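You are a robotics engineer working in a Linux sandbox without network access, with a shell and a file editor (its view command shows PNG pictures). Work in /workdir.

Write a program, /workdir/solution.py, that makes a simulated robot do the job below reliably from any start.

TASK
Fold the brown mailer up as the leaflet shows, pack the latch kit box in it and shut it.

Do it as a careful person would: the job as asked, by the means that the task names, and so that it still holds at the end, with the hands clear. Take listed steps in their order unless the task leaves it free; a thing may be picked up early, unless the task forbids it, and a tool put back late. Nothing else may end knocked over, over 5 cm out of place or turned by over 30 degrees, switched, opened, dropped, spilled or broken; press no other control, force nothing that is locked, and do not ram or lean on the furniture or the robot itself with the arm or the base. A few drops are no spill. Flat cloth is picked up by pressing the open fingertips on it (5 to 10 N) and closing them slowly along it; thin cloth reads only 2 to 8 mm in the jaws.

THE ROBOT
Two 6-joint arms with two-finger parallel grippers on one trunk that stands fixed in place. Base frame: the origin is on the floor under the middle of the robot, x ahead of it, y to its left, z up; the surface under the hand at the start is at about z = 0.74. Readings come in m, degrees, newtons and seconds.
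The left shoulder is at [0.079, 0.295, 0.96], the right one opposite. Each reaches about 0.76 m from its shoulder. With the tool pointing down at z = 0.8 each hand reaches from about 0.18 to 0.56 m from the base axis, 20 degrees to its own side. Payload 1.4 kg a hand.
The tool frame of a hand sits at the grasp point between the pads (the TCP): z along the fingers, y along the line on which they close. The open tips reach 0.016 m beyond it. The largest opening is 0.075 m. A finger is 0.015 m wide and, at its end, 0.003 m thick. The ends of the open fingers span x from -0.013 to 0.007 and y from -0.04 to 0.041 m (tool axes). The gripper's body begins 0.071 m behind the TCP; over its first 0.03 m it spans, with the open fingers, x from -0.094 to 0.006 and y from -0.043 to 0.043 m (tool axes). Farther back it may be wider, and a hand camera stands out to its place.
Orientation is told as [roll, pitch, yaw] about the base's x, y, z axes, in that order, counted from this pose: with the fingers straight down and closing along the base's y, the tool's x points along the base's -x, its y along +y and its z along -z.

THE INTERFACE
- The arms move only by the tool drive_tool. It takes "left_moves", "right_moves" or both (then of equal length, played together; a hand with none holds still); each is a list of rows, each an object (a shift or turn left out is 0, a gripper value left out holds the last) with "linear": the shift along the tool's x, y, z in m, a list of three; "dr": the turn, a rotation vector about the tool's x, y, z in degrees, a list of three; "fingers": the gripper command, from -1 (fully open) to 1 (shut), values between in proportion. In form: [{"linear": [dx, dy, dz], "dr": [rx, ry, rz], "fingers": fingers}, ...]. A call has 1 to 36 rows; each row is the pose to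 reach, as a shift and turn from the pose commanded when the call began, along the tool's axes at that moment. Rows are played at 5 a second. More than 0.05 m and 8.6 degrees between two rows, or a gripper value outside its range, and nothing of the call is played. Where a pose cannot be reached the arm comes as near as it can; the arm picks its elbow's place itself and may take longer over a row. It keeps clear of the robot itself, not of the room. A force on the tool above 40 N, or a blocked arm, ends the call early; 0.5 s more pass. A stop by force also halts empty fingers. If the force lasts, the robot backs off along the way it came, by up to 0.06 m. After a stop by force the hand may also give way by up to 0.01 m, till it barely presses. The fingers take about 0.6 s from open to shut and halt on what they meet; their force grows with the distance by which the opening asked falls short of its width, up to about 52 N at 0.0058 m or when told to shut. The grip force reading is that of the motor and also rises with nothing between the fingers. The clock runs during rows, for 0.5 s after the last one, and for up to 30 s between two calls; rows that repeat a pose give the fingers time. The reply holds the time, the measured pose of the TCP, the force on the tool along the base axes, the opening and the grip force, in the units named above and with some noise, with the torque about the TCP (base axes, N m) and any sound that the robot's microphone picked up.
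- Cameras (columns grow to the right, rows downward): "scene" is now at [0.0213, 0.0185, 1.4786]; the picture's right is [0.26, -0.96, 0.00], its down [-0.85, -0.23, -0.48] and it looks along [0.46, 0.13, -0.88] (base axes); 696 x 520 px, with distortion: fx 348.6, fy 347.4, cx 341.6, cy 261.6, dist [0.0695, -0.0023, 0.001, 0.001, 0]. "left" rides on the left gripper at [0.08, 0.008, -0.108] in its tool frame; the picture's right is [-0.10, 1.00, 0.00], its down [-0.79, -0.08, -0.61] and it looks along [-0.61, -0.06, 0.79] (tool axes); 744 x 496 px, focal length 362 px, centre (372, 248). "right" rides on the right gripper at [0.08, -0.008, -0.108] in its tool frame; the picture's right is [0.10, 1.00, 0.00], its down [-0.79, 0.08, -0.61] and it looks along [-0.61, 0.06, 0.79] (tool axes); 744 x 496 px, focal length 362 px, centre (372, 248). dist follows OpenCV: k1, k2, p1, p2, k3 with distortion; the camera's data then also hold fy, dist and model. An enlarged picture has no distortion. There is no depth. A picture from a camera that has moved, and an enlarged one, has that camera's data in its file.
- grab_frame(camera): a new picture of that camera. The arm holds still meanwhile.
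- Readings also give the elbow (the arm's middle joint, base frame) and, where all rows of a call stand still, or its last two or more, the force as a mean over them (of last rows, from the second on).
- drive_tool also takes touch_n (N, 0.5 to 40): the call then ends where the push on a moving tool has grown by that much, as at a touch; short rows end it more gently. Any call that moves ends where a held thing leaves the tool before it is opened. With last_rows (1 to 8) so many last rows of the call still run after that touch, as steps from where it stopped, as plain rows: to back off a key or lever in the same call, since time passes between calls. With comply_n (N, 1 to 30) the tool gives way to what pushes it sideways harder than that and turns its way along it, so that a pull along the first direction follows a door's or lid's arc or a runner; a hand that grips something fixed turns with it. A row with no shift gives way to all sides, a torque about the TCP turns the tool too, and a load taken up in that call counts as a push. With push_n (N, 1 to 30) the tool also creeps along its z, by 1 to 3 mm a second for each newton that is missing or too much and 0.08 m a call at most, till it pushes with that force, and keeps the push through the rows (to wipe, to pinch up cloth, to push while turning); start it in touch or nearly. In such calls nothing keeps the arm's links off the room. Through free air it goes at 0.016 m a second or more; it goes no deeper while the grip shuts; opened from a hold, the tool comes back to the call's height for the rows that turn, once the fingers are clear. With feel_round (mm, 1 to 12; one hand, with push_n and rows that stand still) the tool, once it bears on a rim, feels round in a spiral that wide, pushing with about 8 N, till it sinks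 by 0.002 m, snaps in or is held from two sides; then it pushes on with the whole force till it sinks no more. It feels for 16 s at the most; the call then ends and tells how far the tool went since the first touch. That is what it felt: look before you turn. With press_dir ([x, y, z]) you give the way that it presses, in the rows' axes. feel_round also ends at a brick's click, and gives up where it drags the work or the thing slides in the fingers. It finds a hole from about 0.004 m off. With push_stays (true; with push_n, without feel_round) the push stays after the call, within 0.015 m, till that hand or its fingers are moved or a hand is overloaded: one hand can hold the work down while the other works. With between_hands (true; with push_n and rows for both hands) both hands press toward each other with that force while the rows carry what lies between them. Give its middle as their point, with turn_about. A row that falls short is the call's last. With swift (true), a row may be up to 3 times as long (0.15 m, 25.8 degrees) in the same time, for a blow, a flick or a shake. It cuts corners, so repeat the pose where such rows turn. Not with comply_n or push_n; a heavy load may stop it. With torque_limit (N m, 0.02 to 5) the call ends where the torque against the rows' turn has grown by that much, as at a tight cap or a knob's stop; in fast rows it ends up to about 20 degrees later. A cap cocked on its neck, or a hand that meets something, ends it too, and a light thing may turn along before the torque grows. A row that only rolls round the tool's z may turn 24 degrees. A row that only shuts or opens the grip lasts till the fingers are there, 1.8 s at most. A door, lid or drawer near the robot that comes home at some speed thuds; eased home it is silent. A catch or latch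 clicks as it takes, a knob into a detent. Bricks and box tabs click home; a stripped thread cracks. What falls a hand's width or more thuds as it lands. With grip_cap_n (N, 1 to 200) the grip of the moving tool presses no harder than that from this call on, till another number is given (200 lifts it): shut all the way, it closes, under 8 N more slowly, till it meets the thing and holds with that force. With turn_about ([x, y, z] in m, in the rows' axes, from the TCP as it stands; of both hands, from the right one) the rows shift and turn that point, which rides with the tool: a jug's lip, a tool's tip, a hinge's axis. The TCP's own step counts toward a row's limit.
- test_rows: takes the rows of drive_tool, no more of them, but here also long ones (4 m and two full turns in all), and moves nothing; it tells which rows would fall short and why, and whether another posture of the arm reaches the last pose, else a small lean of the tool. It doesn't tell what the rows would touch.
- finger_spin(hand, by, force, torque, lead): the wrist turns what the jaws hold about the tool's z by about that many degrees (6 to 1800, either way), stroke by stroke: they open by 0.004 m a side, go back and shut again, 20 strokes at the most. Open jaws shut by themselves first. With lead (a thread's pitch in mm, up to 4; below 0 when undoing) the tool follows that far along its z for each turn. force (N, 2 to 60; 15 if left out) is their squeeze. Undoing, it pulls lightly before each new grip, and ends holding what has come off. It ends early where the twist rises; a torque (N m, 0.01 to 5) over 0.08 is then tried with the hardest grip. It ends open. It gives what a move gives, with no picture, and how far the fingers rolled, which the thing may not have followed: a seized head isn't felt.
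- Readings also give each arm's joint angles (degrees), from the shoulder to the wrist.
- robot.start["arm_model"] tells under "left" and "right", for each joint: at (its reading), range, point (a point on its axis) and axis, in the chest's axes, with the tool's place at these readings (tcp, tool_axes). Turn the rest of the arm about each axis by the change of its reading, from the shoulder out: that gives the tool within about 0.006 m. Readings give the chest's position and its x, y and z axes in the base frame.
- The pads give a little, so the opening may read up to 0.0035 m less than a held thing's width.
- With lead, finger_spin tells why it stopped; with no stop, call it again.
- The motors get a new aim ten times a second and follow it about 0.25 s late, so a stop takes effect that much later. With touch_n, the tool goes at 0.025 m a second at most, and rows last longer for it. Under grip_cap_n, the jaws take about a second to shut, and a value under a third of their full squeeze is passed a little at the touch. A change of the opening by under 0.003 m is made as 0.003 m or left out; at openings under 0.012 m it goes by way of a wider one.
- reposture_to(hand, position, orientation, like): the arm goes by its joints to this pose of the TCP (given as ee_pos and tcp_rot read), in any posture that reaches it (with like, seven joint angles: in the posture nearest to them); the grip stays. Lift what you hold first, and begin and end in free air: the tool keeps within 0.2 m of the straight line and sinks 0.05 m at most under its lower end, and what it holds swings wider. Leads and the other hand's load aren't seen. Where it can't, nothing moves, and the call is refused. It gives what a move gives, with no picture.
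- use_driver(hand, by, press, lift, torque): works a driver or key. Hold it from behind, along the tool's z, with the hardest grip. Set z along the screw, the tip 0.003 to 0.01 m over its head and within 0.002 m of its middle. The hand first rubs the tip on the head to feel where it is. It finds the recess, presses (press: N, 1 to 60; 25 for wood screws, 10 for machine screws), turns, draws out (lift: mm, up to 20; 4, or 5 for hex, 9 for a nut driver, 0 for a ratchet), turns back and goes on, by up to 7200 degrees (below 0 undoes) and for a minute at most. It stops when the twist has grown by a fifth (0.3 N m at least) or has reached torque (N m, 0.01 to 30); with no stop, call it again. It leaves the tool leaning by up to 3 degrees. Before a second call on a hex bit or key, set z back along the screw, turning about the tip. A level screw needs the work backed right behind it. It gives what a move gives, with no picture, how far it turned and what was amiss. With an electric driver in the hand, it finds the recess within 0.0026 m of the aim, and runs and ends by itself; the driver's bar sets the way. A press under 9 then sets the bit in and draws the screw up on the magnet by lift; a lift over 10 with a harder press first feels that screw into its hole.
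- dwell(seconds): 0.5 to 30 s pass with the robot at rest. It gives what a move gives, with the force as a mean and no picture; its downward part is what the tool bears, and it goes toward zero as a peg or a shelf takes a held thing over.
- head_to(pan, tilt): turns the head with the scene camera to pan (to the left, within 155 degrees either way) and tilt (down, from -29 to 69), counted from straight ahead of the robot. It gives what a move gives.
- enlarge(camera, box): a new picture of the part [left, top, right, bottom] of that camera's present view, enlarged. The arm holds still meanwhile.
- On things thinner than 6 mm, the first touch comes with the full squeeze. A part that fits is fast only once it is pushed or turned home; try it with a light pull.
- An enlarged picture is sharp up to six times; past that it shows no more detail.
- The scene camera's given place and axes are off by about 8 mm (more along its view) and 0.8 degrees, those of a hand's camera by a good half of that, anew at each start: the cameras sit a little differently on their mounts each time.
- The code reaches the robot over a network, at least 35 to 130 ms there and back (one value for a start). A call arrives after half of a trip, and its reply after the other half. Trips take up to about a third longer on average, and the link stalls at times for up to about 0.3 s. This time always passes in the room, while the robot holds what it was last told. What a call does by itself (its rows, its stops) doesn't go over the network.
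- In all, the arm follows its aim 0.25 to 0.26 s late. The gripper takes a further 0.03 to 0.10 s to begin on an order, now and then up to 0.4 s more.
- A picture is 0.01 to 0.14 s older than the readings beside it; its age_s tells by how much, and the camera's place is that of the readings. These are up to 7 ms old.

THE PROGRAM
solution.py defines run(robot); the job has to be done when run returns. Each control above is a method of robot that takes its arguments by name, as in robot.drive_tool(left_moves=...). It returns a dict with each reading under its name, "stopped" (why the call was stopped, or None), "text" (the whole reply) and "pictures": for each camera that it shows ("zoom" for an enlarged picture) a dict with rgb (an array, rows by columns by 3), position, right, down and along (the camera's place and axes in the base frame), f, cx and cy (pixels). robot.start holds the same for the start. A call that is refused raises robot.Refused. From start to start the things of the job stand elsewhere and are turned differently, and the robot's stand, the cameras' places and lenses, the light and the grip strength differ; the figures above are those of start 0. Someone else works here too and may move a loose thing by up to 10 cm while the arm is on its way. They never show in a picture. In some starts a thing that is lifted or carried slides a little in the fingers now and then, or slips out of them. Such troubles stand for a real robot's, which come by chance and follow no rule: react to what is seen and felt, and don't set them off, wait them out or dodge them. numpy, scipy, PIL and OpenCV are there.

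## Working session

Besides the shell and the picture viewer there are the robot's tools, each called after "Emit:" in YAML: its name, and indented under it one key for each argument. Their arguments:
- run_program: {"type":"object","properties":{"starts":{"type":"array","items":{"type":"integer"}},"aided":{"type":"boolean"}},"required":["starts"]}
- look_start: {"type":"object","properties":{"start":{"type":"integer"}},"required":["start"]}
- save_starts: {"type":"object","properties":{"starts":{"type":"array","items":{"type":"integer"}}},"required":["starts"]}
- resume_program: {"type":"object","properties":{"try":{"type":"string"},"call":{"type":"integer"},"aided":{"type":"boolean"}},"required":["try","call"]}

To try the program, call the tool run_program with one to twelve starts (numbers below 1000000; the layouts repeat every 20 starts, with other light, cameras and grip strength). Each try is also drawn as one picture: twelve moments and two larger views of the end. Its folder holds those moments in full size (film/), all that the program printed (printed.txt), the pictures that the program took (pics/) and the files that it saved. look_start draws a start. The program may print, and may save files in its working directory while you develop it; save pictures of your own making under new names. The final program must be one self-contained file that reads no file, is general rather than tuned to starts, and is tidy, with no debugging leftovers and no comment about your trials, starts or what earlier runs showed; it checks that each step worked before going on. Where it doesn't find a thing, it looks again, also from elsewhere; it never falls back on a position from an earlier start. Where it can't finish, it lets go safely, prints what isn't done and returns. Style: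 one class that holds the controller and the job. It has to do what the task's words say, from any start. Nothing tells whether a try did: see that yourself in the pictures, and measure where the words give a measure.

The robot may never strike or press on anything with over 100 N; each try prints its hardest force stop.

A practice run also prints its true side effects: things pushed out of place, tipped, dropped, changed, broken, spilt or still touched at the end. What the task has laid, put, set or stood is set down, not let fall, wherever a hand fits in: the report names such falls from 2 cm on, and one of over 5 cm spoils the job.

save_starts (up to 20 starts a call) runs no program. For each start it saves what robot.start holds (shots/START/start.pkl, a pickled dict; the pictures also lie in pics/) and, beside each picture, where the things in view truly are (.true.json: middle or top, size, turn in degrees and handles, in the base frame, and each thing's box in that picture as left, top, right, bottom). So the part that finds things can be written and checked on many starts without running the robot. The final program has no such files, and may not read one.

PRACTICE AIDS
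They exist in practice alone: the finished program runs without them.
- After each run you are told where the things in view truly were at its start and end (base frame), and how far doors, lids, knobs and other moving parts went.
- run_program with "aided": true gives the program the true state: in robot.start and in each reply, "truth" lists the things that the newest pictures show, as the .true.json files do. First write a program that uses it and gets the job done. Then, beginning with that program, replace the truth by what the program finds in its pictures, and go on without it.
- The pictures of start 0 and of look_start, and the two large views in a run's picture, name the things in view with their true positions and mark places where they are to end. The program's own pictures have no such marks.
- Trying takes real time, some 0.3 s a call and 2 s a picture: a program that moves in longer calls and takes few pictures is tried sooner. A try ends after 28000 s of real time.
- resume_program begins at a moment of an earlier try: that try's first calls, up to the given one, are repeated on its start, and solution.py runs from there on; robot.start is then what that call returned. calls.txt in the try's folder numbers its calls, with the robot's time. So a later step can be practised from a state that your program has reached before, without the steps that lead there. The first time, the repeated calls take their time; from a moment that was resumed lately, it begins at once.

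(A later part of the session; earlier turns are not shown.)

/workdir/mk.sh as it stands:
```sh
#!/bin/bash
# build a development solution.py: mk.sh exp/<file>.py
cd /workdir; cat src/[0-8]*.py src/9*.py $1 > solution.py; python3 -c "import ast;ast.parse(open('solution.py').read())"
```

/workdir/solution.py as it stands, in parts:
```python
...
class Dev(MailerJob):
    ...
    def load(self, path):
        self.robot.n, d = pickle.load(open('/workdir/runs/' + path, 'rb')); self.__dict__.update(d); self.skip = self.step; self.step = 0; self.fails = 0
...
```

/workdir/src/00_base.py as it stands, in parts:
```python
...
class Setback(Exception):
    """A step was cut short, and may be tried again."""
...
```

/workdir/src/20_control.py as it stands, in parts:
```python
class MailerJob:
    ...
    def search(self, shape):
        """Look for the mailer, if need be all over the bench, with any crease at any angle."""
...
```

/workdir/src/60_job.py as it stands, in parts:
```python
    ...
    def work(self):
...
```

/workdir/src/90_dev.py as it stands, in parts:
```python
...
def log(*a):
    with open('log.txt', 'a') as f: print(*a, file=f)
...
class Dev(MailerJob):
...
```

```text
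truly, at the start (base frame, m): brown mailer middle [0.313, 0.126, 0.741], turned -106.0 degrees; latch kit box middle [0.363, -0.219, 0.754], turned -92.0 degrees; brown mailer inside top [0.317, 0.125, 0.743], turned -106.0 degrees; brown mailer left outer wall middle [0.348, 0.246, 0.741], turned to -0.0 degrees (shut 90.0, open 0.0); brown mailer right inner wall middle [0.258, -0.06, 0.741], turned to 0.0 degrees (shut 90.0, open 0.0); brown mailer right wall top middle [0.268, -0.028, 0.741], turned to 0.0 degrees (shut 90.0, open 0.0); brown mailer left wall top middle [0.358, 0.279, 0.741], turned to 0.0 degrees (shut 90.0, open 0.0); brown mailer right back ear middle [0.366, -0.011, 0.741], turned to 0.0 degrees (shut 90.0, open 0.0); brown mailer left back ear middle [0.431, 0.212, 0.741], turned to 0.0 degrees (shut 90.0, open 0.0); brown mailer right outer wall middle [0.278, 0.006, 0.741], turned to -0.0 degrees (shut 90.0, open 0.0); brown mailer left front ear middle [0.26, 0.262, 0.741], turned to -0.0 degrees (shut 90.0, open 0.0); brown mailer back wall middle [0.4, 0.1, 0.741], turned to -0.0 degrees (shut 90.0, open 0.0); brown mailer left inner wall middle [0.367, 0.312, 0.741], turned to 0.0 degrees (shut 90.0, open 0.0); brown mailer front wall middle [0.226, 0.151, 0.741], turned to 0.0 degrees (shut 90.0, open 0.0); brown mailer right lid wing middle [0.456, -0.026, 0.741], turned to 0.0 degrees (shut 90.0, open 0.0); brown mailer left lid wing middle [0.515, 0.176, 0.741], turned to 0.0 degrees (shut 90.0, open 0.0)
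truly, at the end (base frame, m): brown mailer middle [0.313, 0.126, 0.741], turned -106.0 degrees; latch kit box middle [0.363, -0.219, 0.754], turned -92.0 degrees; brown mailer inside top [0.317, 0.125, 0.743], turned -106.0 degrees; brown mailer left outer wall middle [0.348, 0.246, 0.741], turned to -0.0 degrees (shut 90.0, open 0.0); brown mailer right inner wall middle [0.258, -0.06, 0.741], turned to 0.0 degrees (shut 90.0, open 0.0); brown mailer right wall top middle [0.268, -0.028, 0.741], turned to 0.0 degrees (shut 90.0, open 0.0); brown mailer left wall top middle [0.358, 0.279, 0.741], turned to 0.0 degrees (shut 90.0, open 0.0); brown mailer right back ear middle [0.366, -0.011, 0.741], turned to 0.0 degrees (shut 90.0, open 0.0); brown mailer left back ear middle [0.431, 0.212, 0.741], turned to 0.0 degrees (shut 90.0, open 0.0); brown mailer right outer wall middle [0.278, 0.006, 0.741], turned to -0.0 degrees (shut 90.0, open 0.0); brown mailer left front ear middle [0.26, 0.262, 0.741], turned to -0.0 degrees (shut 90.0, open 0.0); brown mailer back wall middle [0.4, 0.1, 0.741], turned to -0.0 degrees (shut 90.0, open 0.0); brown mailer left inner wall middle [0.367, 0.312, 0.741], turned to 0.0 degrees (shut 90.0, open 0.0); brown mailer front wall middle [0.226, 0.151, 0.741], turned to 0.0 degrees (shut 90.0, open 0.0); brown mailer right lid wing middle [0.456, -0.026, 0.741], turned to 0.0 degrees (shut 90.0, open 0.0); brown mailer left lid wing middle [0.515, 0.176, 0.741], turned to 0.0 degrees (shut 90.0, open 0.0)
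truly, parts that move: brown mailer left outer wall turns from 90 (shut) to 0 (open) degrees: -0 at the start, -0 to -0 on the way, -0 at the end; brown mailer right inner wall turns from 90 (shut) to 0 (open) degrees: 0 at the start, 0 to 0 on the way, 0 at the end; brown mailer right wall top turns from 90 (shut) to 0 (open) degrees: 0 at the start, 0 to 0 on the way, 0 at the end; brown mailer left wall top turns from 90 (shut) to 0 (open) degrees: 0 at the start, 0 to 0 on the way, 0 at the end; brown mailer right back ear turns from 90 (shut) to 0 (open) degrees: 0 at the start, 0 to 0 on the way, 0 at the end; brown mailer left back ear turns from 90 (shut) to 0 (open) degrees: 0 at the start, 0 to 0 on the way, 0 at the end; brown mailer right outer wall turns from 90 (shut) to 0 (open) degrees: -0 at the start, -0 to -0 on the way, -0 at the end; brown mailer left front ear turns from 90 (shut) to 0 (open) degrees: -0 at the start, -0 to -0 on the way, -0 at the end
Traceback (most recent call last):
  File "solution.py", line 1741, in run
    try: experiment(job); print('DONE')
         ~~~~~~~~~~^^^^^
  File "solution.py", line 1755, in experiment
    j.work()
    ~~~~~~^^
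  File "solution.py", line 1625, in work
    self.achieve("the arms could not be calibrated", self.survey)
    ~~~~~~~~~~~~^^^^^^^^^^^^^^^^^^^^^^^^^^^^^^^^^^^^^^^^^^^^^^^^^
  File "solution.py", line 1681, in achieve
    self.save(str(self.step)); log(f'=== {self.step} call {self.robot.n} t {self.reply["clock"]:.0f} real {time.time()-T0:.0f}: {what}'); self.first = True
    ~~~~~~~~~^^^^^^^^^^^^^^^^
  File "solution.py", line 1674, in save
    pickle.dump((self.robot.n, {k: v for k, v in self.__dict__.items() if k not in ('robot','shots','skip','stop_at','max_fail')}), open(f'cp_{name}.pkl', 'wb'))
    ~~~~~~~~~~~^^^^^^^^^^^^^^^^^^^^^^^^^^^^^^^^^^^^^^^^^^^^^^^^^^^^^^^^^^^^^^^^^^^^^^^^^^^^^^^^^^^^^^^^^^^^^^^^^^^^^^^^^^^^^^^^^^^^^^^^^^^^^^^^^^^^^^^^^^^^^^^^^^
AttributeError: Can't get local object 'experiment.<locals>.note'

start 23: the program crashed; ended at 0 s after 0 calls; force stops 0; side effects: none; picture: runs/088_start23/film.png
truly, at the start (base frame, m): brown mailer middle [0.416, 0.082, 0.741], turned -129.0 degrees; latch kit box middle [0.387, -0.187, 0.754], turned 91.0 degrees; brown mailer inside top [0.419, 0.079, 0.743], turned -129.0 degrees; brown mailer front wall middle [0.346, 0.139, 0.741], turned to 0.0 degrees (shut 90.0, open 0.0); brown mailer right front ear middle [0.274, 0.048, 0.741], turned to -0.0 degrees (shut 90.0, open 0.0); brown mailer right outer wall middle [0.337, -0.015, 0.741], turned to -0.0 degrees (shut 90.0, open 0.0); brown mailer right inner wall middle [0.294, -0.069, 0.741], turned to 0.0 degrees (shut 90.0, open 0.0); brown mailer right wall top middle [0.315, -0.042, 0.741], turned to 0.0 degrees (shut 90.0, open 0.0); brown mailer left front ear middle [0.421, 0.228, 0.741], turned to -0.0 degrees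 (shut 90.0, open 0.0); brown mailer right back ear middle [0.412, -0.065, 0.741], turned to 0.0 degrees (shut 90.0, open 0.0); brown mailer left outer wall middle [0.495, 0.179, 0.741], turned to -0.0 degrees (shut 90.0, open 0.0); brown mailer back wall middle [0.486, 0.025, 0.741], turned to -0.0 degrees (shut 90.0, open 0.0); brown mailer right lid wing middle [0.489, -0.114, 0.741], turned to 0.0 degrees (shut 90.0, open 0.0); brown mailer left wall top middle [0.517, 0.206, 0.741], turned to 0.0 degrees (shut 90.0, open 0.0); brown mailer left back ear middle [0.559, 0.116, 0.741], turned to 0.0 degrees (shut 90.0, open 0.0); brown mailer left inner wall middle [0.539, 0.232, 0.741], turned to 0.0 degrees (shut 90.0, open 0.0)
truly, at the end (base frame, m): brown mailer middle [0.416, 0.082, 0.741], turned -129.0 degrees; latch kit box middle [0.387, -0.187, 0.754], turned 91.0 degrees; brown mailer inside top [0.419, 0.079, 0.743], turned -129.0 degrees; brown mailer front wall middle [0.346, 0.139, 0.741], turned to 0.0 degrees (shut 90.0, open 0.0); brown mailer right front ear middle [0.274, 0.048, 0.741], turned to -0.0 degrees (shut 90.0, open 0.0); brown mailer right outer wall middle [0.337, -0.015, 0.741], turned to -0.0 degrees (shut 90.0, open 0.0); brown mailer right inner wall middle [0.294, -0.069, 0.741], turned to 0.0 degrees (shut 90.0, open 0.0); brown mailer right wall top middle [0.315, -0.042, 0.741], turned to 0.0 degrees (shut 90.0, open 0.0); brown mailer left front ear middle [0.421, 0.228, 0.741], turned to -0.0 degrees (shut 90.0, open 0.0); brown mailer right back ear middle [0.412, -0.065, 0.741], turned to 0.0 degrees (shut 90.0, open 0.0); brown mailer left outer wall middle [0.495, 0.179, 0.741], turned to -0.0 degrees (shut 90.0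, open 0.0); brown mailer back wall middle [0.486, 0.025, 0.741], turned to -0.0 degrees (shut 90.0, open 0.0); brown mailer right lid wing middle [0.489, -0.114, 0.741], turned to 0.0 degrees (shut 90.0, open 0.0); brown mailer left wall top middle [0.517, 0.206, 0.741], turned to 0.0 degrees (shut 90.0, open 0.0); brown mailer left back ear middle [0.559, 0.116, 0.741], turned to 0.0 degrees (shut 90.0, open 0.0); brown mailer left inner wall middle [0.539, 0.232, 0.741], turned to 0.0 degrees (shut 90.0, open 0.0)
truly, parts that move: brown mailer front wall turns from 90 (shut) to 0 (open) degrees: 0 at the start, 0 to 0 on the way, 0 at the end; brown mailer right front ear turns from 90 (shut) to 0 (open) degrees: -0 at the start, -0 to -0 on the way, -0 at the end; brown mailer right outer wall turns from 90 (shut) to 0 (open) degrees: -0 at the start, -0 to -0 on the way, -0 at the end; brown mailer right inner wall turns from 90 (shut) to 0 (open) degrees: 0 at the start, 0 to 0 on the way, 0 at the end; brown mailer right wall top turns from 90 (shut) to 0 (open) degrees: 0 at the start, 0 to 0 on the way, 0 at the end; brown mailer left front ear turns from 90 (shut) to 0 (open) degrees: -0 at the start, -0 to -0 on the way, -0 at the end; brown mailer right back ear turns from 90 (shut) to 0 (open) degrees: 0 at the start, 0 to 0 on the way, 0 at the end; brown mailer left outer wall turns from 90 (shut) to 0 (open) degrees: -0 at the start, -0 to -0 on the way, -0 at the end
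Traceback (most recent call last):
  File "solution.py", line 1741, in run
    try: experiment(job); print('DONE')
         ~~~~~~~~~~^^^^^
  File "solution.py", line 1755, in experiment
    j.work()
    ~~~~~~^^
  File "solution.py", line 1625, in work
    self.achieve("the arms could not be calibrated", self.survey)
    ~~~~~~~~~~~~^^^^^^^^^^^^^^^^^^^^^^^^^^^^^^^^^^^^^^^^^^^^^^^^^
  File "solution.py", line 1681, in achieve
    self.save(str(self.step)); log(f'=== {self.step} call {self.robot.n} t {self.reply["clock"]:.0f} real {time.time()-T0:.0f}: {what}'); self.first = True
    ~~~~~~~~~^^^^^^^^^^^^^^^^
  File "solution.py", line 1674, in save
    pickle.dump((self.robot.n, {k: v for k, v in self.__dict__.items() if k not in ('robot','shots','skip','stop_at','max_fail')}), open(f'cp_{name}.pkl', 'wb'))
    ~~~~~~~~~~~^^^^^^^^^^^^^^^^^^^^^^^^^^^^^^^^^^^^^^^^^^^^^^^^^^^^^^^^^^^^^^^^^^^^^^^^^^^^^^^^^^^^^^^^^^^^^^^^^^^^^^^^^^^^^^^^^^^^^^^^^^^^^^^^^^^^^^^^^^^^^^^^^^
AttributeError: Can't get local object 'experiment.<locals>.note'
```

```bash
cd /workdir; cat > exp/v1.py <<'E'
ARMED = {}
_old_note = Dev.note
def _note(j, tag, *a):
    _old_note(j, tag, *a)
    if tag == 'sweep' and ARMED.get(j.step) == a[0]:
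        del ARMED[j.step]; raise Setback('FORCED')
Dev.note = _note
def experiment(j):
    m = re.search(r'start(\d+)', os.getcwd()); k = int(m[1]) if m else 0
    log('cwd', os.getcwd())
    if k % 3 == 1: ARMED[10 - k % 2] = 245
    if k % 3 == 2: ARMED[15] = 183 if k % 2 else 160
    j.work()
E
./mk.sh exp/v1.py; cat dry.py; ls runs/088_start12; cat runs/088_start12/printed.txt | head -5; grep -n "Traceback" -A3 runs/088_start13/printed.txt
```

```text
"""dry run of the whole flow on a perfect robot: python errors, reach, clearance"""
from geo import *
import traceback,collections
class Dry(MailerJob):
    def __init__(s,k):
        class R: start=pickle.load(open(f'shots/{k}/start.pkl','rb')); Refused=KeyError
        MailerJob.__init__(s,R); T={t['name']:t for t in (lambda t:t if isinstance(t,list) else t['things'])(json.load(open(f'shots/{k}/pics/000_scene.true.json')))}
        m,b=T['brown mailer'],T['latch kit box']; s.frame=np.array([*m['centre'][:2],(np.radians(m['yaw']))%np.pi-np.pi]); s.kit=np.array([*b['centre'][:2],np.radians(b['yaw'])])
        s.held=False; s.trace=[]; s.miss=collections.defaultdict(float); s.rows=0; s.info=''
    def who(s): return '/'.join(f.name for f in traceback.extract_stack() if f.name in Dry.NAMES)
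    NAMES=set(vars(MailerJob))-{'move','play','posture','swing','work','achieve'}
    def note(s,tag,*a):
        if tag=='setback': print('SETBACK',a[0],[f.name for f in traceback.extract_tb(a[0].__traceback__)]); raise Unfinished
        if tag=='hover': s.info+=f' lean {np.degrees(a[1])}'
    def posture(s,hand,tip,tool,near):
        q,m=solve_joints(s.arms[hand],tip,tool,near)
        if m>.002: w=s.who()+' '+hand; s.miss[w]=max(s.miss[w],round(m*1000))
        return q
    def joints(s,h): return s.arms[h].aim
    def gap(s,h): return max(s.arms[h].opening*1000,50 if s.held and h=='right' else 2)
    def play(s,plans,**o):
        c=split_rows(s.arms,{h:a.sent for h,a in s.arms.items()},{h:s.lead(h,p) for h,p in plans.items()}); n=max(map(len,c.values())); s.rows+=n
        s.trace.append((s.who(),s.frame.copy(),dict(s.creases),plans,{h:(a.aim,a.opening) for h,a in s.arms.items()}))
        if o.get('grip_cap_n')==30: s.held=True
        elif s.held and s.arms['right'].opening>.052: s.held=False; s.kit=KIT_PLACE.copy() if 'aside' in s.who() else s.frame.copy()
    def wait(s,t): pass
    def look(s,*a): return None
    def find_kit(s): return s.kit
    def find_blank(s): pass
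    def calibrate(s,h):
        P=s.view_postures(h); s.info+=f' {len(P)}'
        for q in P: s.swing(**{h:(q,75)})
        s.park(h)
    def locate(s,shape=None):
        s.creases.update(shape or {})
        if 'prise_front' in s.who() and shape: s.creases['front']=25
    def is_packed(s): return np.allclose(s.kit,s.frame)
    def steady(s,h,p):
        s.frame=p.copy(); MailerJob.steady(s,h,p)
    def latch(s,h): s.clicks=2; MailerJob.latch(s,h)
    def measure(s,*a): s.frame=BLANK_PLACE.copy(); return True
fit_kit=None
import geo; geo.fit_kit=lambda *a:None
def dry(k,upto=99):
    j=Dry(k); n=[0]; old=j.achieve
    def ach(*a,**kw):
        if n[0]>=upto: raise Unfinished
        n[0]+=1; old(*a,**kw)
    j.achieve=ach
    try: j.work()
    except Unfinished as e: pass
    return j
if __name__=='__main__':
    j=dry(0); print(j.rows,len(j.trace),j.info,dict(j.miss))
    for k in range(1,20): j=dry(k,3); print(k,Dry(k).frame*[1,1,57.3]*[100,100,1],Dry(k).kit*[100,100,57.3],j.info,dict(j.miss))
cp_0.pkl
film
film.png
pics
printed.txt
solution.py
Traceback (most recent call last):
1:Traceback (most recent call last):
2-  File "<frozen runpy>", line 203, in _run_module_as_main
3-  File "<frozen runpy>", line 88, in _run_code
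```

```bash
cd /workdir; cat > smoke.py <<'E'
import pickle, runpy, os, tempfile
class First(BaseException): pass
class R:
    start = pickle.load(open('/workdir/shots/0/start.pkl', 'rb'))
    class Refused(Exception): pass
    def __getattr__(s, k):
        def f(**kw): raise First(k)
        return f
d = tempfile.mkdtemp() + '/x_start13'; os.mkdir(d); os.chdir(d)
try: runpy.run_path('/workdir/solution.py')['run'](R())
except First as e: print('reached first call', e)
E
OMP_NUM_THREADS=1 python3 smoke.py
```

```text
reached first call drive_tool
```

Emit:
run_program:
  starts: [12,13,14,15,16,17,18,19,20,21,22,23]
  aided: true

```text
start 12: the program ran to its end; ended at 968 s after 479 calls; force stops 0; side effects: none; picture: runs/089_start12/film.png
truly, at the start (base frame, m): brown mailer middle [0.387, 0.031, 0.741], turned -98.0 degrees; latch kit box middle [0.384, -0.291, 0.754], turned -95.0 degrees; brown mailer inside top [0.391, 0.03, 0.743], turned -98.0 degrees; brown mailer left front ear middle [0.316, 0.159, 0.741], turned to -0.0 degrees (shut 90.0, open 0.0); brown mailer front wall middle [0.298, 0.044, 0.741], turned to 0.0 degrees (shut 90.0, open 0.0); brown mailer left outer wall middle [0.405, 0.154, 0.741], turned to -0.0 degrees (shut 90.0, open 0.0); brown mailer left wall top middle [0.411, 0.189, 0.741], turned to 0.0 degrees (shut 90.0, open 0.0); brown mailer left inner wall middle [0.416, 0.223, 0.741], turned to 0.0 degrees (shut 90.0, open 0.0); brown mailer left back ear middle [0.492, 0.132, 0.741], turned to 0.0 degrees (shut 90.0, open 0.0); brown mailer back wall middle [0.477, 0.017, 0.741], turned to -0.0 degrees (shut 90.0, open 0.0); brown mailer right front ear middle [0.282, -0.071, 0.741],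 turned to -0.0 degrees (shut 90.0, open 0.0); brown mailer right outer wall middle [0.369, -0.093, 0.741], turned to -0.0 degrees (shut 90.0, open 0.0); brown mailer right wall top middle [0.363, -0.127, 0.741], turned to 0.0 degrees (shut 90.0, open 0.0); brown mailer right back ear middle [0.458, -0.097, 0.741], turned to 0.0 degrees (shut 90.0, open 0.0); brown mailer left lid wing middle [0.581, 0.108, 0.741], turned to 0.0 degrees (shut 90.0, open 0.0); brown mailer lid middle [0.564, 0.004, 0.741], turned to -0.0 degrees (shut 90.0, open 0.0)
truly, at the end (base frame, m): brown mailer middle [0.419, 0.0, 0.741], turned -90.0 degrees; brown mailer inside top [0.423, 0.0, 0.743], turned -90.0 degrees; brown mailer right wall top middle [0.419, -0.09, 0.804], turned to 90.9 degrees (shut 90.0, open 0.0); brown mailer left wall top middle [0.419, 0.091, 0.805], turned to 90.1 degrees (shut 90.0, open 0.0); brown mailer right front ear middle [0.386, -0.09, 0.772], turned to 89.5 degrees (shut 90.0, open 0.0); brown mailer left front ear middle [0.386, 0.091, 0.772], turned to 89.5 degrees (shut 90.0, open 0.0); brown mailer right outer wall middle [0.419, -0.093, 0.773], turned to 89.6 degrees (shut 90.0, open 0.0); brown mailer left outer wall middle [0.419, 0.094, 0.773], turned to 89.6 degrees (shut 90.0, open 0.0); brown mailer right inner wall middle [0.419, -0.086, 0.773], turned to 88.4 degrees (shut 90.0, open 0.0); brown mailer right lid wing middle [0.42, -0.082, 0.779], turned to 89.1 degrees (shut 90.0, open 0.0); brown mailer left inner wall middle [0.419, 0.087, 0.773], turned to 89.2 degrees (shut 90.0, open 0.0); brown mailer left lid wing middle [0.42, 0.083, 0.779], turned to 89.0 degrees (shut 90.0, open 0.0); brown mailer right back ear middle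 [0.452, -0.09, 0.771], turned to 89.5 degrees (shut 90.0, open 0.0)
truly, parts that move: brown mailer left front ear turns from 90 (shut) to 0 (open) degrees: -0 at the start, -13.9 to 147.7 on the way, 89.5 at the end; brown mailer front wall turns from 90 (shut) to 0 (open) degrees: 0 at the start, 0 to 141.6 on the way, 89.4 at the end; brown mailer left outer wall turns from 90 (shut) to 0 (open) degrees: -0 at the start, -0.6 to 90.8 on the way, 89.6 at the end; brown mailer left wall top turns from 90 (shut) to 0 (open) degrees: 0 at the start, 0 to 92.4 on the way, 90.1 at the end; brown mailer left inner wall turns from 90 (shut) to 0 (open) degrees: 0 at the start, -0.1 to 102.1 on the way, 89.2 at the end; brown mailer left back ear turns from 90 (shut) to 0 (open) degrees: 0 at the start, -6.1 to 139.3 on the way, 89.5 at the end; brown mailer back wall turns from 90 (shut) to 0 (open) degrees: -0 at the start, -0.1 to 110.3 on the way, 90.8 at the end; brown mailer right front ear turns from 90 (shut) to 0 (open) degrees: -0 at the start, -13.9 to 142.7 on the way, 89.5 at the end
setback 3 the front wall's edge kept slipping off the pad
retry 3 the front wall is not up
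DONE

start 13: the program ran to its end; ended at 826 s after 446 calls; force stops 0; side effects: none; picture: runs/089_start13/film.png
truly, at the start (base frame, m): brown mailer middle [0.364, 0.087, 0.741], turned -69.0 degrees; latch kit box middle [0.332, -0.242, 0.754], turned 89.0 degrees; brown mailer inside top [0.368, 0.088, 0.743], turned -69.0 degrees; brown mailer left outer wall middle [0.319, 0.203, 0.741], turned to -0.0 degrees (shut 90.0, open 0.0); brown mailer right front ear middle [0.323, -0.054, 0.741], turned to -0.0 degrees (shut 90.0, open 0.0); brown mailer left wall top middle [0.306, 0.236, 0.741], turned to 0.0 degrees (shut 90.0, open 0.0); brown mailer left back ear middle [0.405, 0.227, 0.741], turned to 0.0 degrees (shut 90.0, open 0.0); brown mailer left inner wall middle [0.294, 0.268, 0.741], turned to 0.0 degrees (shut 90.0, open 0.0); brown mailer left front ear middle [0.239, 0.163, 0.741], turned to -0.0 degrees (shut 90.0, open 0.0); brown mailer back wall middle [0.449, 0.12, 0.741], turned to -0.0 degrees (shut 90.0, open 0.0); brown mailer right wall top middle [0.422, -0.062, 0.741], turned to 0.0 degrees (shut 90.0, open 0.0); brown mailer right inner wall middle [0.435, -0.094, 0.741], turned to 0.0 degrees (shut 90.0, open 0.0); brown mailer right outer wall middle [0.41, -0.03, 0.741], turned to -0.0 degrees (shut 90.0, open 0.0); brown mailer front wall middle [0.28, 0.054, 0.741], turned to 0.0 degrees (shut 90.0, open 0.0); brown mailer left lid wing middle [0.494, 0.25, 0.741], turned to 0.0 degrees (shut 90.0, open 0.0); brown mailer lid middle [0.532, 0.152, 0.741], turned to -0.0 degrees (shut 90.0, open 0.0)
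truly, at the end (base frame, m): brown mailer middle [0.411, 0.022, 0.741], turned -95.0 degrees; latch kit box middle [0.541, -0.238, 0.754], turned 58.0 degrees; brown mailer inside top [0.415, 0.022, 0.743], turned -95.0 degrees; brown mailer left wall top middle [0.424, 0.157, 0.793], turned to 11.5 degrees (shut 90.0, open 0.0); brown mailer left inner wall middle [0.423, 0.138, 0.819], turned to 70.6 degrees (shut 90.0, open 0.0); brown mailer right inner wall middle [0.393, -0.171, 0.742], turned to 0.5 degrees (shut 90.0, open 0.0); brown mailer left front ear middle [0.385, 0.114, 0.774], turned to 92.4 degrees (shut 90.0, open 0.0); brown mailer left outer wall middle [0.422, 0.135, 0.766], turned to 49.6 degrees (shut 90.0, open 0.0); brown mailer right wall top middle [0.396, -0.137, 0.742], turned to 0.5 degrees (shut 90.0, open 0.0); brown mailer left lid wing middle [0.494, 0.12, 0.862], turned to 9.5 degrees (shut 90.0, open 0.0); brown mailer left back ear middle [0.458, 0.111, 0.775], turned to 82.1 degrees (shut 90.0, open 0.0); brown mailer right outer wall middle [0.399, -0.102, 0.742], turned to 0.2 degrees (shut 90.0, open 0.0); brown mailer right lid wing middle [0.478, -0.09, 0.861], turned to 0.3 degrees (shut 90.0, open 0.0); brown mailer right front ear middle [0.367, -0.067, 0.774], turned to 84.1 degrees (shut 90.0, open 0.0)
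truly, parts that move: brown mailer left outer wall turns from 90 (shut) to 0 (open) degrees: -0 at the start, -0.4 to 90.7 on the way, 49.6 at the end; brown mailer right front ear turns from 90 (shut) to 0 (open) degrees: -0 at the start, -18.3 to 141.6 on the way, 84.1 at the end; brown mailer left wall top turns from 90 (shut) to 0 (open) degrees: 0 at the start, -11.3 to 86 on the way, 11.5 at the end; brown mailer left back ear turns from 90 (shut) to 0 (open) degrees: 0 at the start, -6 to 139.2 on the way, 82.1 at the end; brown mailer left inner wall turns from 90 (shut) to 0 (open) degrees: 0 at the start, -0.1 to 126.8 on the way, 70.6 at the end; brown mailer left front ear turns from 90 (shut) to 0 (open) degrees: -0 at the start, -18.3 to 154.6 on the way, 92.4 at the end; brown mailer back wall turns from 90 (shut) to 0 (open) degrees: -0 at the start, -0.1 to 110 on the way, 80.9 at the end; brown mailer right wall top turns from 90 (shut) to 0 (open) degrees: 0 at the start, -1 to 1.9 on the way, 0.5 at the end
setback 9 FORCED
retry 9 the left side wall is not rolled in
setback 9 the card does not give way
retry 9 the left side wall is not rolled in
setback 9 the side wall did not close
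retry 9 the left side wall is not rolled in
setback 9 the side wall did not close
retry 9 the left side wall is not rolled in
setback 9 the side wall did not close
UNFINISHED the left side wall is not rolled in

start 14: the program ran to its end; ended at 940 s after 474 calls; force stops 0; side effects: none; picture: runs/089_start14/film.png
truly, at the start (base frame, m): brown mailer middle [0.351, 0.176, 0.741], turned -109.0 degrees; latch kit box middle [0.418, -0.141, 0.754], turned 0.0 degrees; brown mailer inside top [0.354, 0.175, 0.743], turned -109.0 degrees; brown mailer left front ear middle [0.305, 0.315, 0.741], turned to -0.0 degrees (shut 90.0, open 0.0); brown mailer front wall middle [0.265, 0.206, 0.741], turned to 0.0 degrees (shut 90.0, open 0.0); brown mailer left outer wall middle [0.392, 0.294, 0.741], turned to -0.0 degrees (shut 90.0, open 0.0); brown mailer left wall top middle [0.403, 0.327, 0.741], turned to 0.0 degrees (shut 90.0, open 0.0); brown mailer left inner wall middle [0.415, 0.359, 0.741], turned to 0.0 degrees (shut 90.0, open 0.0); brown mailer left back ear middle [0.473, 0.256, 0.741], turned to 0.0 degrees (shut 90.0, open 0.0); brown mailer right front ear middle [0.228, 0.096, 0.741], turned to -0.0 degrees (shut 90.0, open 0.0); brown mailer back wall middle [0.436, 0.146, 0.741], turned to -0.0 degrees (shut 90.0, open 0.0); brown mailer right outer wall middle [0.309, 0.058, 0.741], turned to -0.0 degrees (shut 90.0, open 0.0); brown mailer right wall top middle [0.298, 0.025, 0.741], turned to 0.0 degrees (shut 90.0, open 0.0); brown mailer right back ear middle [0.396, 0.037, 0.741], turned to 0.0 degrees (shut 90.0, open 0.0); brown mailer left lid wing middle [0.555, 0.216, 0.741], turned to 0.0 degrees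 (shut 90.0, open 0.0); brown mailer lid middle [0.52, 0.117, 0.741], turned to -0.0 degrees (shut 90.0, open 0.0)
truly, at the end (base frame, m): brown mailer middle [0.382, -0.049, 0.741], turned -90.0 degrees; latch kit box middle [0.382, -0.047, 0.757], turned 90.0 degrees; brown mailer inside top [0.386, -0.049, 0.743], turned -90.0 degrees; brown mailer right wall top middle [0.382, -0.139, 0.805], turned to 89.7 degrees (shut 90.0, open 0.0); brown mailer right front ear middle [0.349, -0.139, 0.772], turned to 89.5 degrees (shut 90.0, open 0.0); brown mailer right outer wall middle [0.382, -0.142, 0.773], turned to 89.6 degrees (shut 90.0, open 0.0); brown mailer right inner wall middle [0.382, -0.135, 0.774], turned to 89.7 degrees (shut 90.0, open 0.0); brown mailer right lid wing middle [0.383, -0.131, 0.779], turned to 89.1 degrees (shut 90.0, open 0.0); brown mailer right back ear middle [0.415, -0.139, 0.771], turned to 89.5 degrees (shut 90.0, open 0.0); ice chest middle [0.467, -0.78, 0.828], turned -90.0 degrees; brown mailer front wall middle [0.323, -0.049, 0.773], turned to 89.4 degrees (shut 90.0, open 0.0); brown mailer tuck flap middle [0.326, -0.049, 0.772], turned to 88.2 degrees (shut 90.0, open 0.0); brown mailer lid middle [0.383, -0.049, 0.802], turned to 91.4 degrees (shut 90.0, open 0.0)
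truly, parts that move: brown mailer left front ear turns from 90 (shut) to 0 (open) degrees: -0 at the start, -15.3 to 146.2 on the way, 89.5 at the end; brown mailer front wall turns from 90 (shut) to 0 (open) degrees: 0 at the start, 0 to 142.1 on the way, 89.4 at the end; brown mailer left outer wall turns from 90 (shut) to 0 (open) degrees: -0 at the start, -0.3 to 90.6 on the way, 89.6 at the end; brown mailer left wall top turns from 90 (shut) to 0 (open) degrees: 0 at the start, 0 to 93.8 on the way, 89 at the end; brown mailer left inner wall turns from 90 (shut) to 0 (open) degrees: 0 at the start, -0.1 to 101 on the way, 90.3 at the end; brown mailer left back ear turns from 90 (shut) to 0 (open) degrees: 0 at the start, -4.8 to 143.5 on the way, 89.5 at the end; brown mailer right front ear turns from 90 (shut) to 0 (open) degrees: -0 at the start, -15.3 to 145.8 on the way, 89.5 at the end; brown mailer back wall turns from 90 (shut) to 0 (open) degrees: -0 at the start, -0.2 to 109.1 on the way, 90.9 at the end
setback 15 FORCED
retry 15 the lid is not shut
DONE

start 15: the program ran to its end; ended at 982 s after 502 calls; force stops 1, the hardest at 40 N; side effects: none; picture: runs/089_start15/film.png
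truly, at the start (base frame, m): brown mailer middle [0.348, 0.159, 0.741], turned -112.0 degrees; latch kit box middle [0.458, -0.194, 0.754], turned 18.0 degrees; brown mailer inside top [0.352, 0.157, 0.743], turned -112.0 degrees; brown mailer right inner wall middle [0.275, -0.021, 0.741], turned to 0.0 degrees (shut 90.0, open 0.0); brown mailer front wall middle [0.265, 0.193, 0.741], turned to 0.0 degrees (shut 90.0, open 0.0); brown mailer right wall top middle [0.288, 0.011, 0.741], turned to 0.0 degrees (shut 90.0, open 0.0); brown mailer left outer wall middle [0.396, 0.274, 0.741], turned to -0.0 degrees (shut 90.0, open 0.0); brown mailer left front ear middle [0.31, 0.3, 0.741], turned to -0.0 degrees (shut 90.0, open 0.0); brown mailer right outer wall middle [0.301, 0.043, 0.741], turned to -0.0 degrees (shut 90.0, open 0.0); brown mailer left wall top middle [0.409, 0.307, 0.741], turned to 0.0 degrees (shut 90.0, open 0.0); brown mailer back wall middle [0.432, 0.124, 0.741], turned to -0.0 degrees (shut 90.0, open 0.0); brown mailer left back ear middle [0.475, 0.233, 0.741], turned to 0.0 degrees (shut 90.0, open 0.0); brown mailer right back ear middle [0.387, 0.017, 0.741], turned to 0.0 degrees (shut 90.0, open 0.0); brown mailer left inner wall middle [0.422, 0.338, 0.741], turned to 0.0 degrees (shut 90.0, open 0.0); brown mailer right front ear middle [0.222, 0.085, 0.741], turned to -0.0 degrees (shut 90.0, open 0.0); brown mailer lid middle [0.514, 0.091, 0.741], turned to -0.0 degrees (shut 90.0, open 0.0)
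truly, at the end (base frame, m): brown mailer middle [0.419, 0.0, 0.741], turned -92.0 degrees; brown mailer inside top [0.423, 0.0, 0.743], turned -92.0 degrees; brown mailer right wall top middle [0.416, -0.09, 0.805], turned to 90.2 degrees (shut 90.0, open 0.0); brown mailer right front ear middle [0.383, -0.089, 0.772], turned to 89.5 degrees (shut 90.0, open 0.0); brown mailer left wall top middle [0.422, 0.09, 0.805], turned to 89.5 degrees (shut 90.0, open 0.0); brown mailer left front ear middle [0.389, 0.091, 0.772], turned to 89.5 degrees (shut 90.0, open 0.0); brown mailer right outer wall middle [0.416, -0.093, 0.773], turned to 89.6 degrees (shut 90.0, open 0.0); ice chest middle [0.467, -0.78, 0.828], turned -90.0 degrees; brown mailer right inner wall middle [0.416, -0.086, 0.773], turned to 89.1 degrees (shut 90.0, open 0.0); brown mailer right lid wing middle [0.417, -0.082, 0.779], turned to 89.0 degrees (shut 90.0, open 0.0); brown mailer left outer wall middle [0.422, 0.094, 0.773], turned to 89.6 degrees (shut 90.0, open 0.0); brown mailer left inner wall middle [0.421, 0.086, 0.774], turned to 89.8 degrees (shut 90.0, open 0.0); brown mailer left lid wing middle [0.422, 0.082, 0.779], turned to 89.0 degrees (shut 90.0, open 0.0); brown mailer right back ear middle [0.448, -0.091, 0.771], turned to 89.5 degrees (shut 90.0, open 0.0)
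truly, parts that move: brown mailer right inner wall turns from 90 (shut) to 0 (open) degrees: 0 at the start, 0 to 105.3 on the way, 89.1 at the end; brown mailer front wall turns from 90 (shut) to 0 (open) degrees: 0 at the start, 0 to 143 on the way, 89.4 at the end; brown mailer right wall top turns from 90 (shut) to 0 (open) degrees: 0 at the start, -0.9 to 98.3 on the way, 90.2 at the end; brown mailer left outer wall turns from 90 (shut) to 0 (open) degrees: -0 at the start, -0.6 to 90.5 on the way, 89.6 at the end; brown mailer left front ear turns from 90 (shut) to 0 (open) degrees: -0 at the start, -18.5 to 146.9 on the way, 89.5 at the end; brown mailer right outer wall turns from 90 (shut) to 0 (open) degrees: -0 at the start, -0.1 to 90.4 on the way, 89.6 at the end; brown mailer left wall top turns from 90 (shut) to 0 (open) degrees: 0 at the start, 0 to 94.2 on the way, 89.5 at the end; brown mailer back wall turns from 90 (shut) to 0 (open) degrees: -0 at the start, -0.1 to 120.5 on the way, 90.9 at the end
setback 3 stopped in row 7 (right hand): the force on the tool passed its limit at 40 N (the readings are from after the stop); the commanded pose is now the measured one
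retry 3 the front wall is not up
DONE

start 16: the program ran to its end; ended at 974 s after 485 calls; force stops 0; side effects: none; picture: runs/089_start16/film.png
truly, at the start (base frame, m): brown mailer middle [0.41, 0.073, 0.741], turned -113.0 degrees; latch kit box middle [0.458, -0.151, 0.754], turned 152.0 degrees; brown mailer inside top [0.414, 0.072, 0.743], turned -113.0 degrees; brown mailer left front ear middle [0.374, 0.215, 0.741], turned to -0.0 degrees (shut 90.0, open 0.0); brown mailer left outer wall middle [0.46, 0.188, 0.741], turned to -0.0 degrees (shut 90.0, open 0.0); brown mailer left wall top middle [0.473, 0.22, 0.741], turned to 0.0 degrees (shut 90.0, open 0.0); brown mailer front wall middle [0.327, 0.109, 0.741], turned to 0.0 degrees (shut 90.0, open 0.0); brown mailer left inner wall middle [0.487, 0.252, 0.741], turned to 0.0 degrees (shut 90.0, open 0.0); brown mailer left back ear middle [0.538, 0.145, 0.741], turned to 0.0 degrees (shut 90.0, open 0.0); brown mailer back wall middle [0.493, 0.037, 0.741], turned to -0.0 degrees (shut 90.0, open 0.0); brown mailer right front ear middle [0.282, 0.002, 0.741], turned to -0.0 degrees (shut 90.0, open 0.0); brown mailer right outer wall middle [0.361, -0.042, 0.741], turned to -0.0 degrees (shut 90.0, open 0.0); brown mailer left lid wing middle [0.617, 0.099, 0.741], turned to 0.0 degrees (shut 90.0, open 0.0); brown mailer right wall top middle [0.347, -0.074, 0.741], turned to 0.0 degrees (shut 90.0, open 0.0); brown mailer right back ear middle [0.446, -0.069, 0.741], turned to 0.0 degrees (shut 90.0, open 0.0); brown mailer lid middle [0.575, 0.002, 0.741], turned to -0.0 degrees (shut 90.0, open 0.0)
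truly, at the end (base frame, m): brown mailer middle [0.403, 0.002, 0.741], turned -91.0 degrees; brown mailer inside top [0.407, 0.002, 0.743], turned -91.0 degrees; brown mailer left wall top middle [0.404, 0.092, 0.805], turned to 88.8 degrees (shut 90.0, open 0.0); brown mailer right wall top middle [0.402, -0.089, 0.804], turned to 91.0 degrees (shut 90.0, open 0.0); brown mailer left front ear middle [0.371, 0.092, 0.772], turned to 89.5 degrees (shut 90.0, open 0.0); brown mailer right front ear middle [0.369, -0.088, 0.772], turned to 89.5 degrees (shut 90.0, open 0.0); brown mailer left outer wall middle [0.404, 0.095, 0.773], turned to 89.6 degrees (shut 90.0, open 0.0); brown mailer right outer wall middle [0.402, -0.092, 0.773], turned to 89.6 degrees (shut 90.0, open 0.0); brown mailer left inner wall middle [0.404, 0.088, 0.774], turned to 90.6 degrees (shut 90.0, open 0.0); brown mailer right inner wall middle [0.402, -0.085, 0.773], turned to 88.4 degrees (shut 90.0, open 0.0); brown mailer left lid wing middle [0.405, 0.084, 0.779], turned to 89.1 degrees (shut 90.0, open 0.0); brown mailer right lid wing middle [0.403, -0.081, 0.779], turned to 89.0 degrees (shut 90.0, open 0.0); brown mailer right back ear middle [0.434, -0.089, 0.771], turned to 89.5 degrees (shut 90.0, open 0.0); brown mailer left back ear middle [0.437, 0.091, 0.771], turned to 89.5 degrees (shut 90.0, open 0.0)
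truly, parts that move: brown mailer left front ear turns from 90 (shut) to 0 (open) degrees: -0 at the start, -13.4 to 143.9 on the way, 89.5 at the end; brown mailer left outer wall turns from 90 (shut) to 0 (open) degrees: -0 at the start, -0.2 to 90.9 on the way, 89.6 at the end; brown mailer left wall top turns from 90 (shut) to 0 (open) degrees: 0 at the start, 0 to 91.1 on the way, 88.8 at the end; brown mailer front wall turns from 90 (shut) to 0 (open) degrees: 0 at the start, -0.1 to 141.3 on the way, 89.4 at the end; brown mailer left inner wall turns from 90 (shut) to 0 (open) degrees: 0 at the start, -0.1 to 103 on the way, 90.6 at the end; brown mailer left back ear turns from 90 (shut) to 0 (open) degrees: 0 at the start, -4.7 to 144.5 on the way, 89.5 at the end; brown mailer back wall turns from 90 (shut) to 0 (open) degrees: -0 at the start, -0.2 to 119.6 on the way, 90.8 at the end; brown mailer right front ear turns from 90 (shut) to 0 (open) degrees: -0 at the start, -13.4 to 146.1 on the way, 89.5 at the end
setback 10 FORCED
retry 10 the right side wall is not rolled in
DONE

start 17: the program ran to its end; ended at 960 s after 482 calls; force stops 1, the hardest at 40 N; side effects: none; picture: runs/089_start17/film.png
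truly, at the start (base frame, m): brown mailer middle [0.34, 0.262, 0.741], turned -97.0 degrees; latch kit box middle [0.335, -0.055, 0.754], turned -1.0 degrees; brown mailer inside top [0.344, 0.261, 0.743], turned -97.0 degrees; brown mailer right inner wall middle [0.315, 0.069, 0.741], turned to 0.0 degrees (shut 90.0, open 0.0); brown mailer right wall top middle [0.319, 0.103, 0.741], turned to 0.0 degrees (shut 90.0, open 0.0); brown mailer right outer wall middle [0.324, 0.138, 0.741], turned to -0.0 degrees (shut 90.0, open 0.0); brown mailer front wall middle [0.251, 0.273, 0.741], turned to 0.0 degrees (shut 90.0, open 0.0); brown mailer right front ear middle [0.237, 0.158, 0.741], turned to -0.0 degrees (shut 90.0, open 0.0); brown mailer left front ear middle [0.267, 0.388, 0.741], turned to -0.0 degrees (shut 90.0, open 0.0); brown mailer left outer wall middle [0.356, 0.386, 0.741], turned to -0.0 degrees (shut 90.0, open 0.0); brown mailer right back ear middle [0.414, 0.135, 0.741], turned to 0.0 degrees (shut 90.0, open 0.0); brown mailer left wall top middle [0.361, 0.42, 0.741], turned to 0.0 degrees (shut 90.0, open 0.0); brown mailer left inner wall middle [0.365, 0.454, 0.741], turned to 0.0 degrees (shut 90.0, open 0.0); brown mailer back wall middle [0.43, 0.25, 0.741], turned to -0.0 degrees (shut 90.0, open 0.0); brown mailer left back ear middle [0.444, 0.365, 0.741], turned to 0.0 degrees (shut 90.0, open 0.0); brown mailer right lid wing middle [0.505, 0.134, 0.741], turned to 0.0 degrees (shut 90.0, open 0.0)
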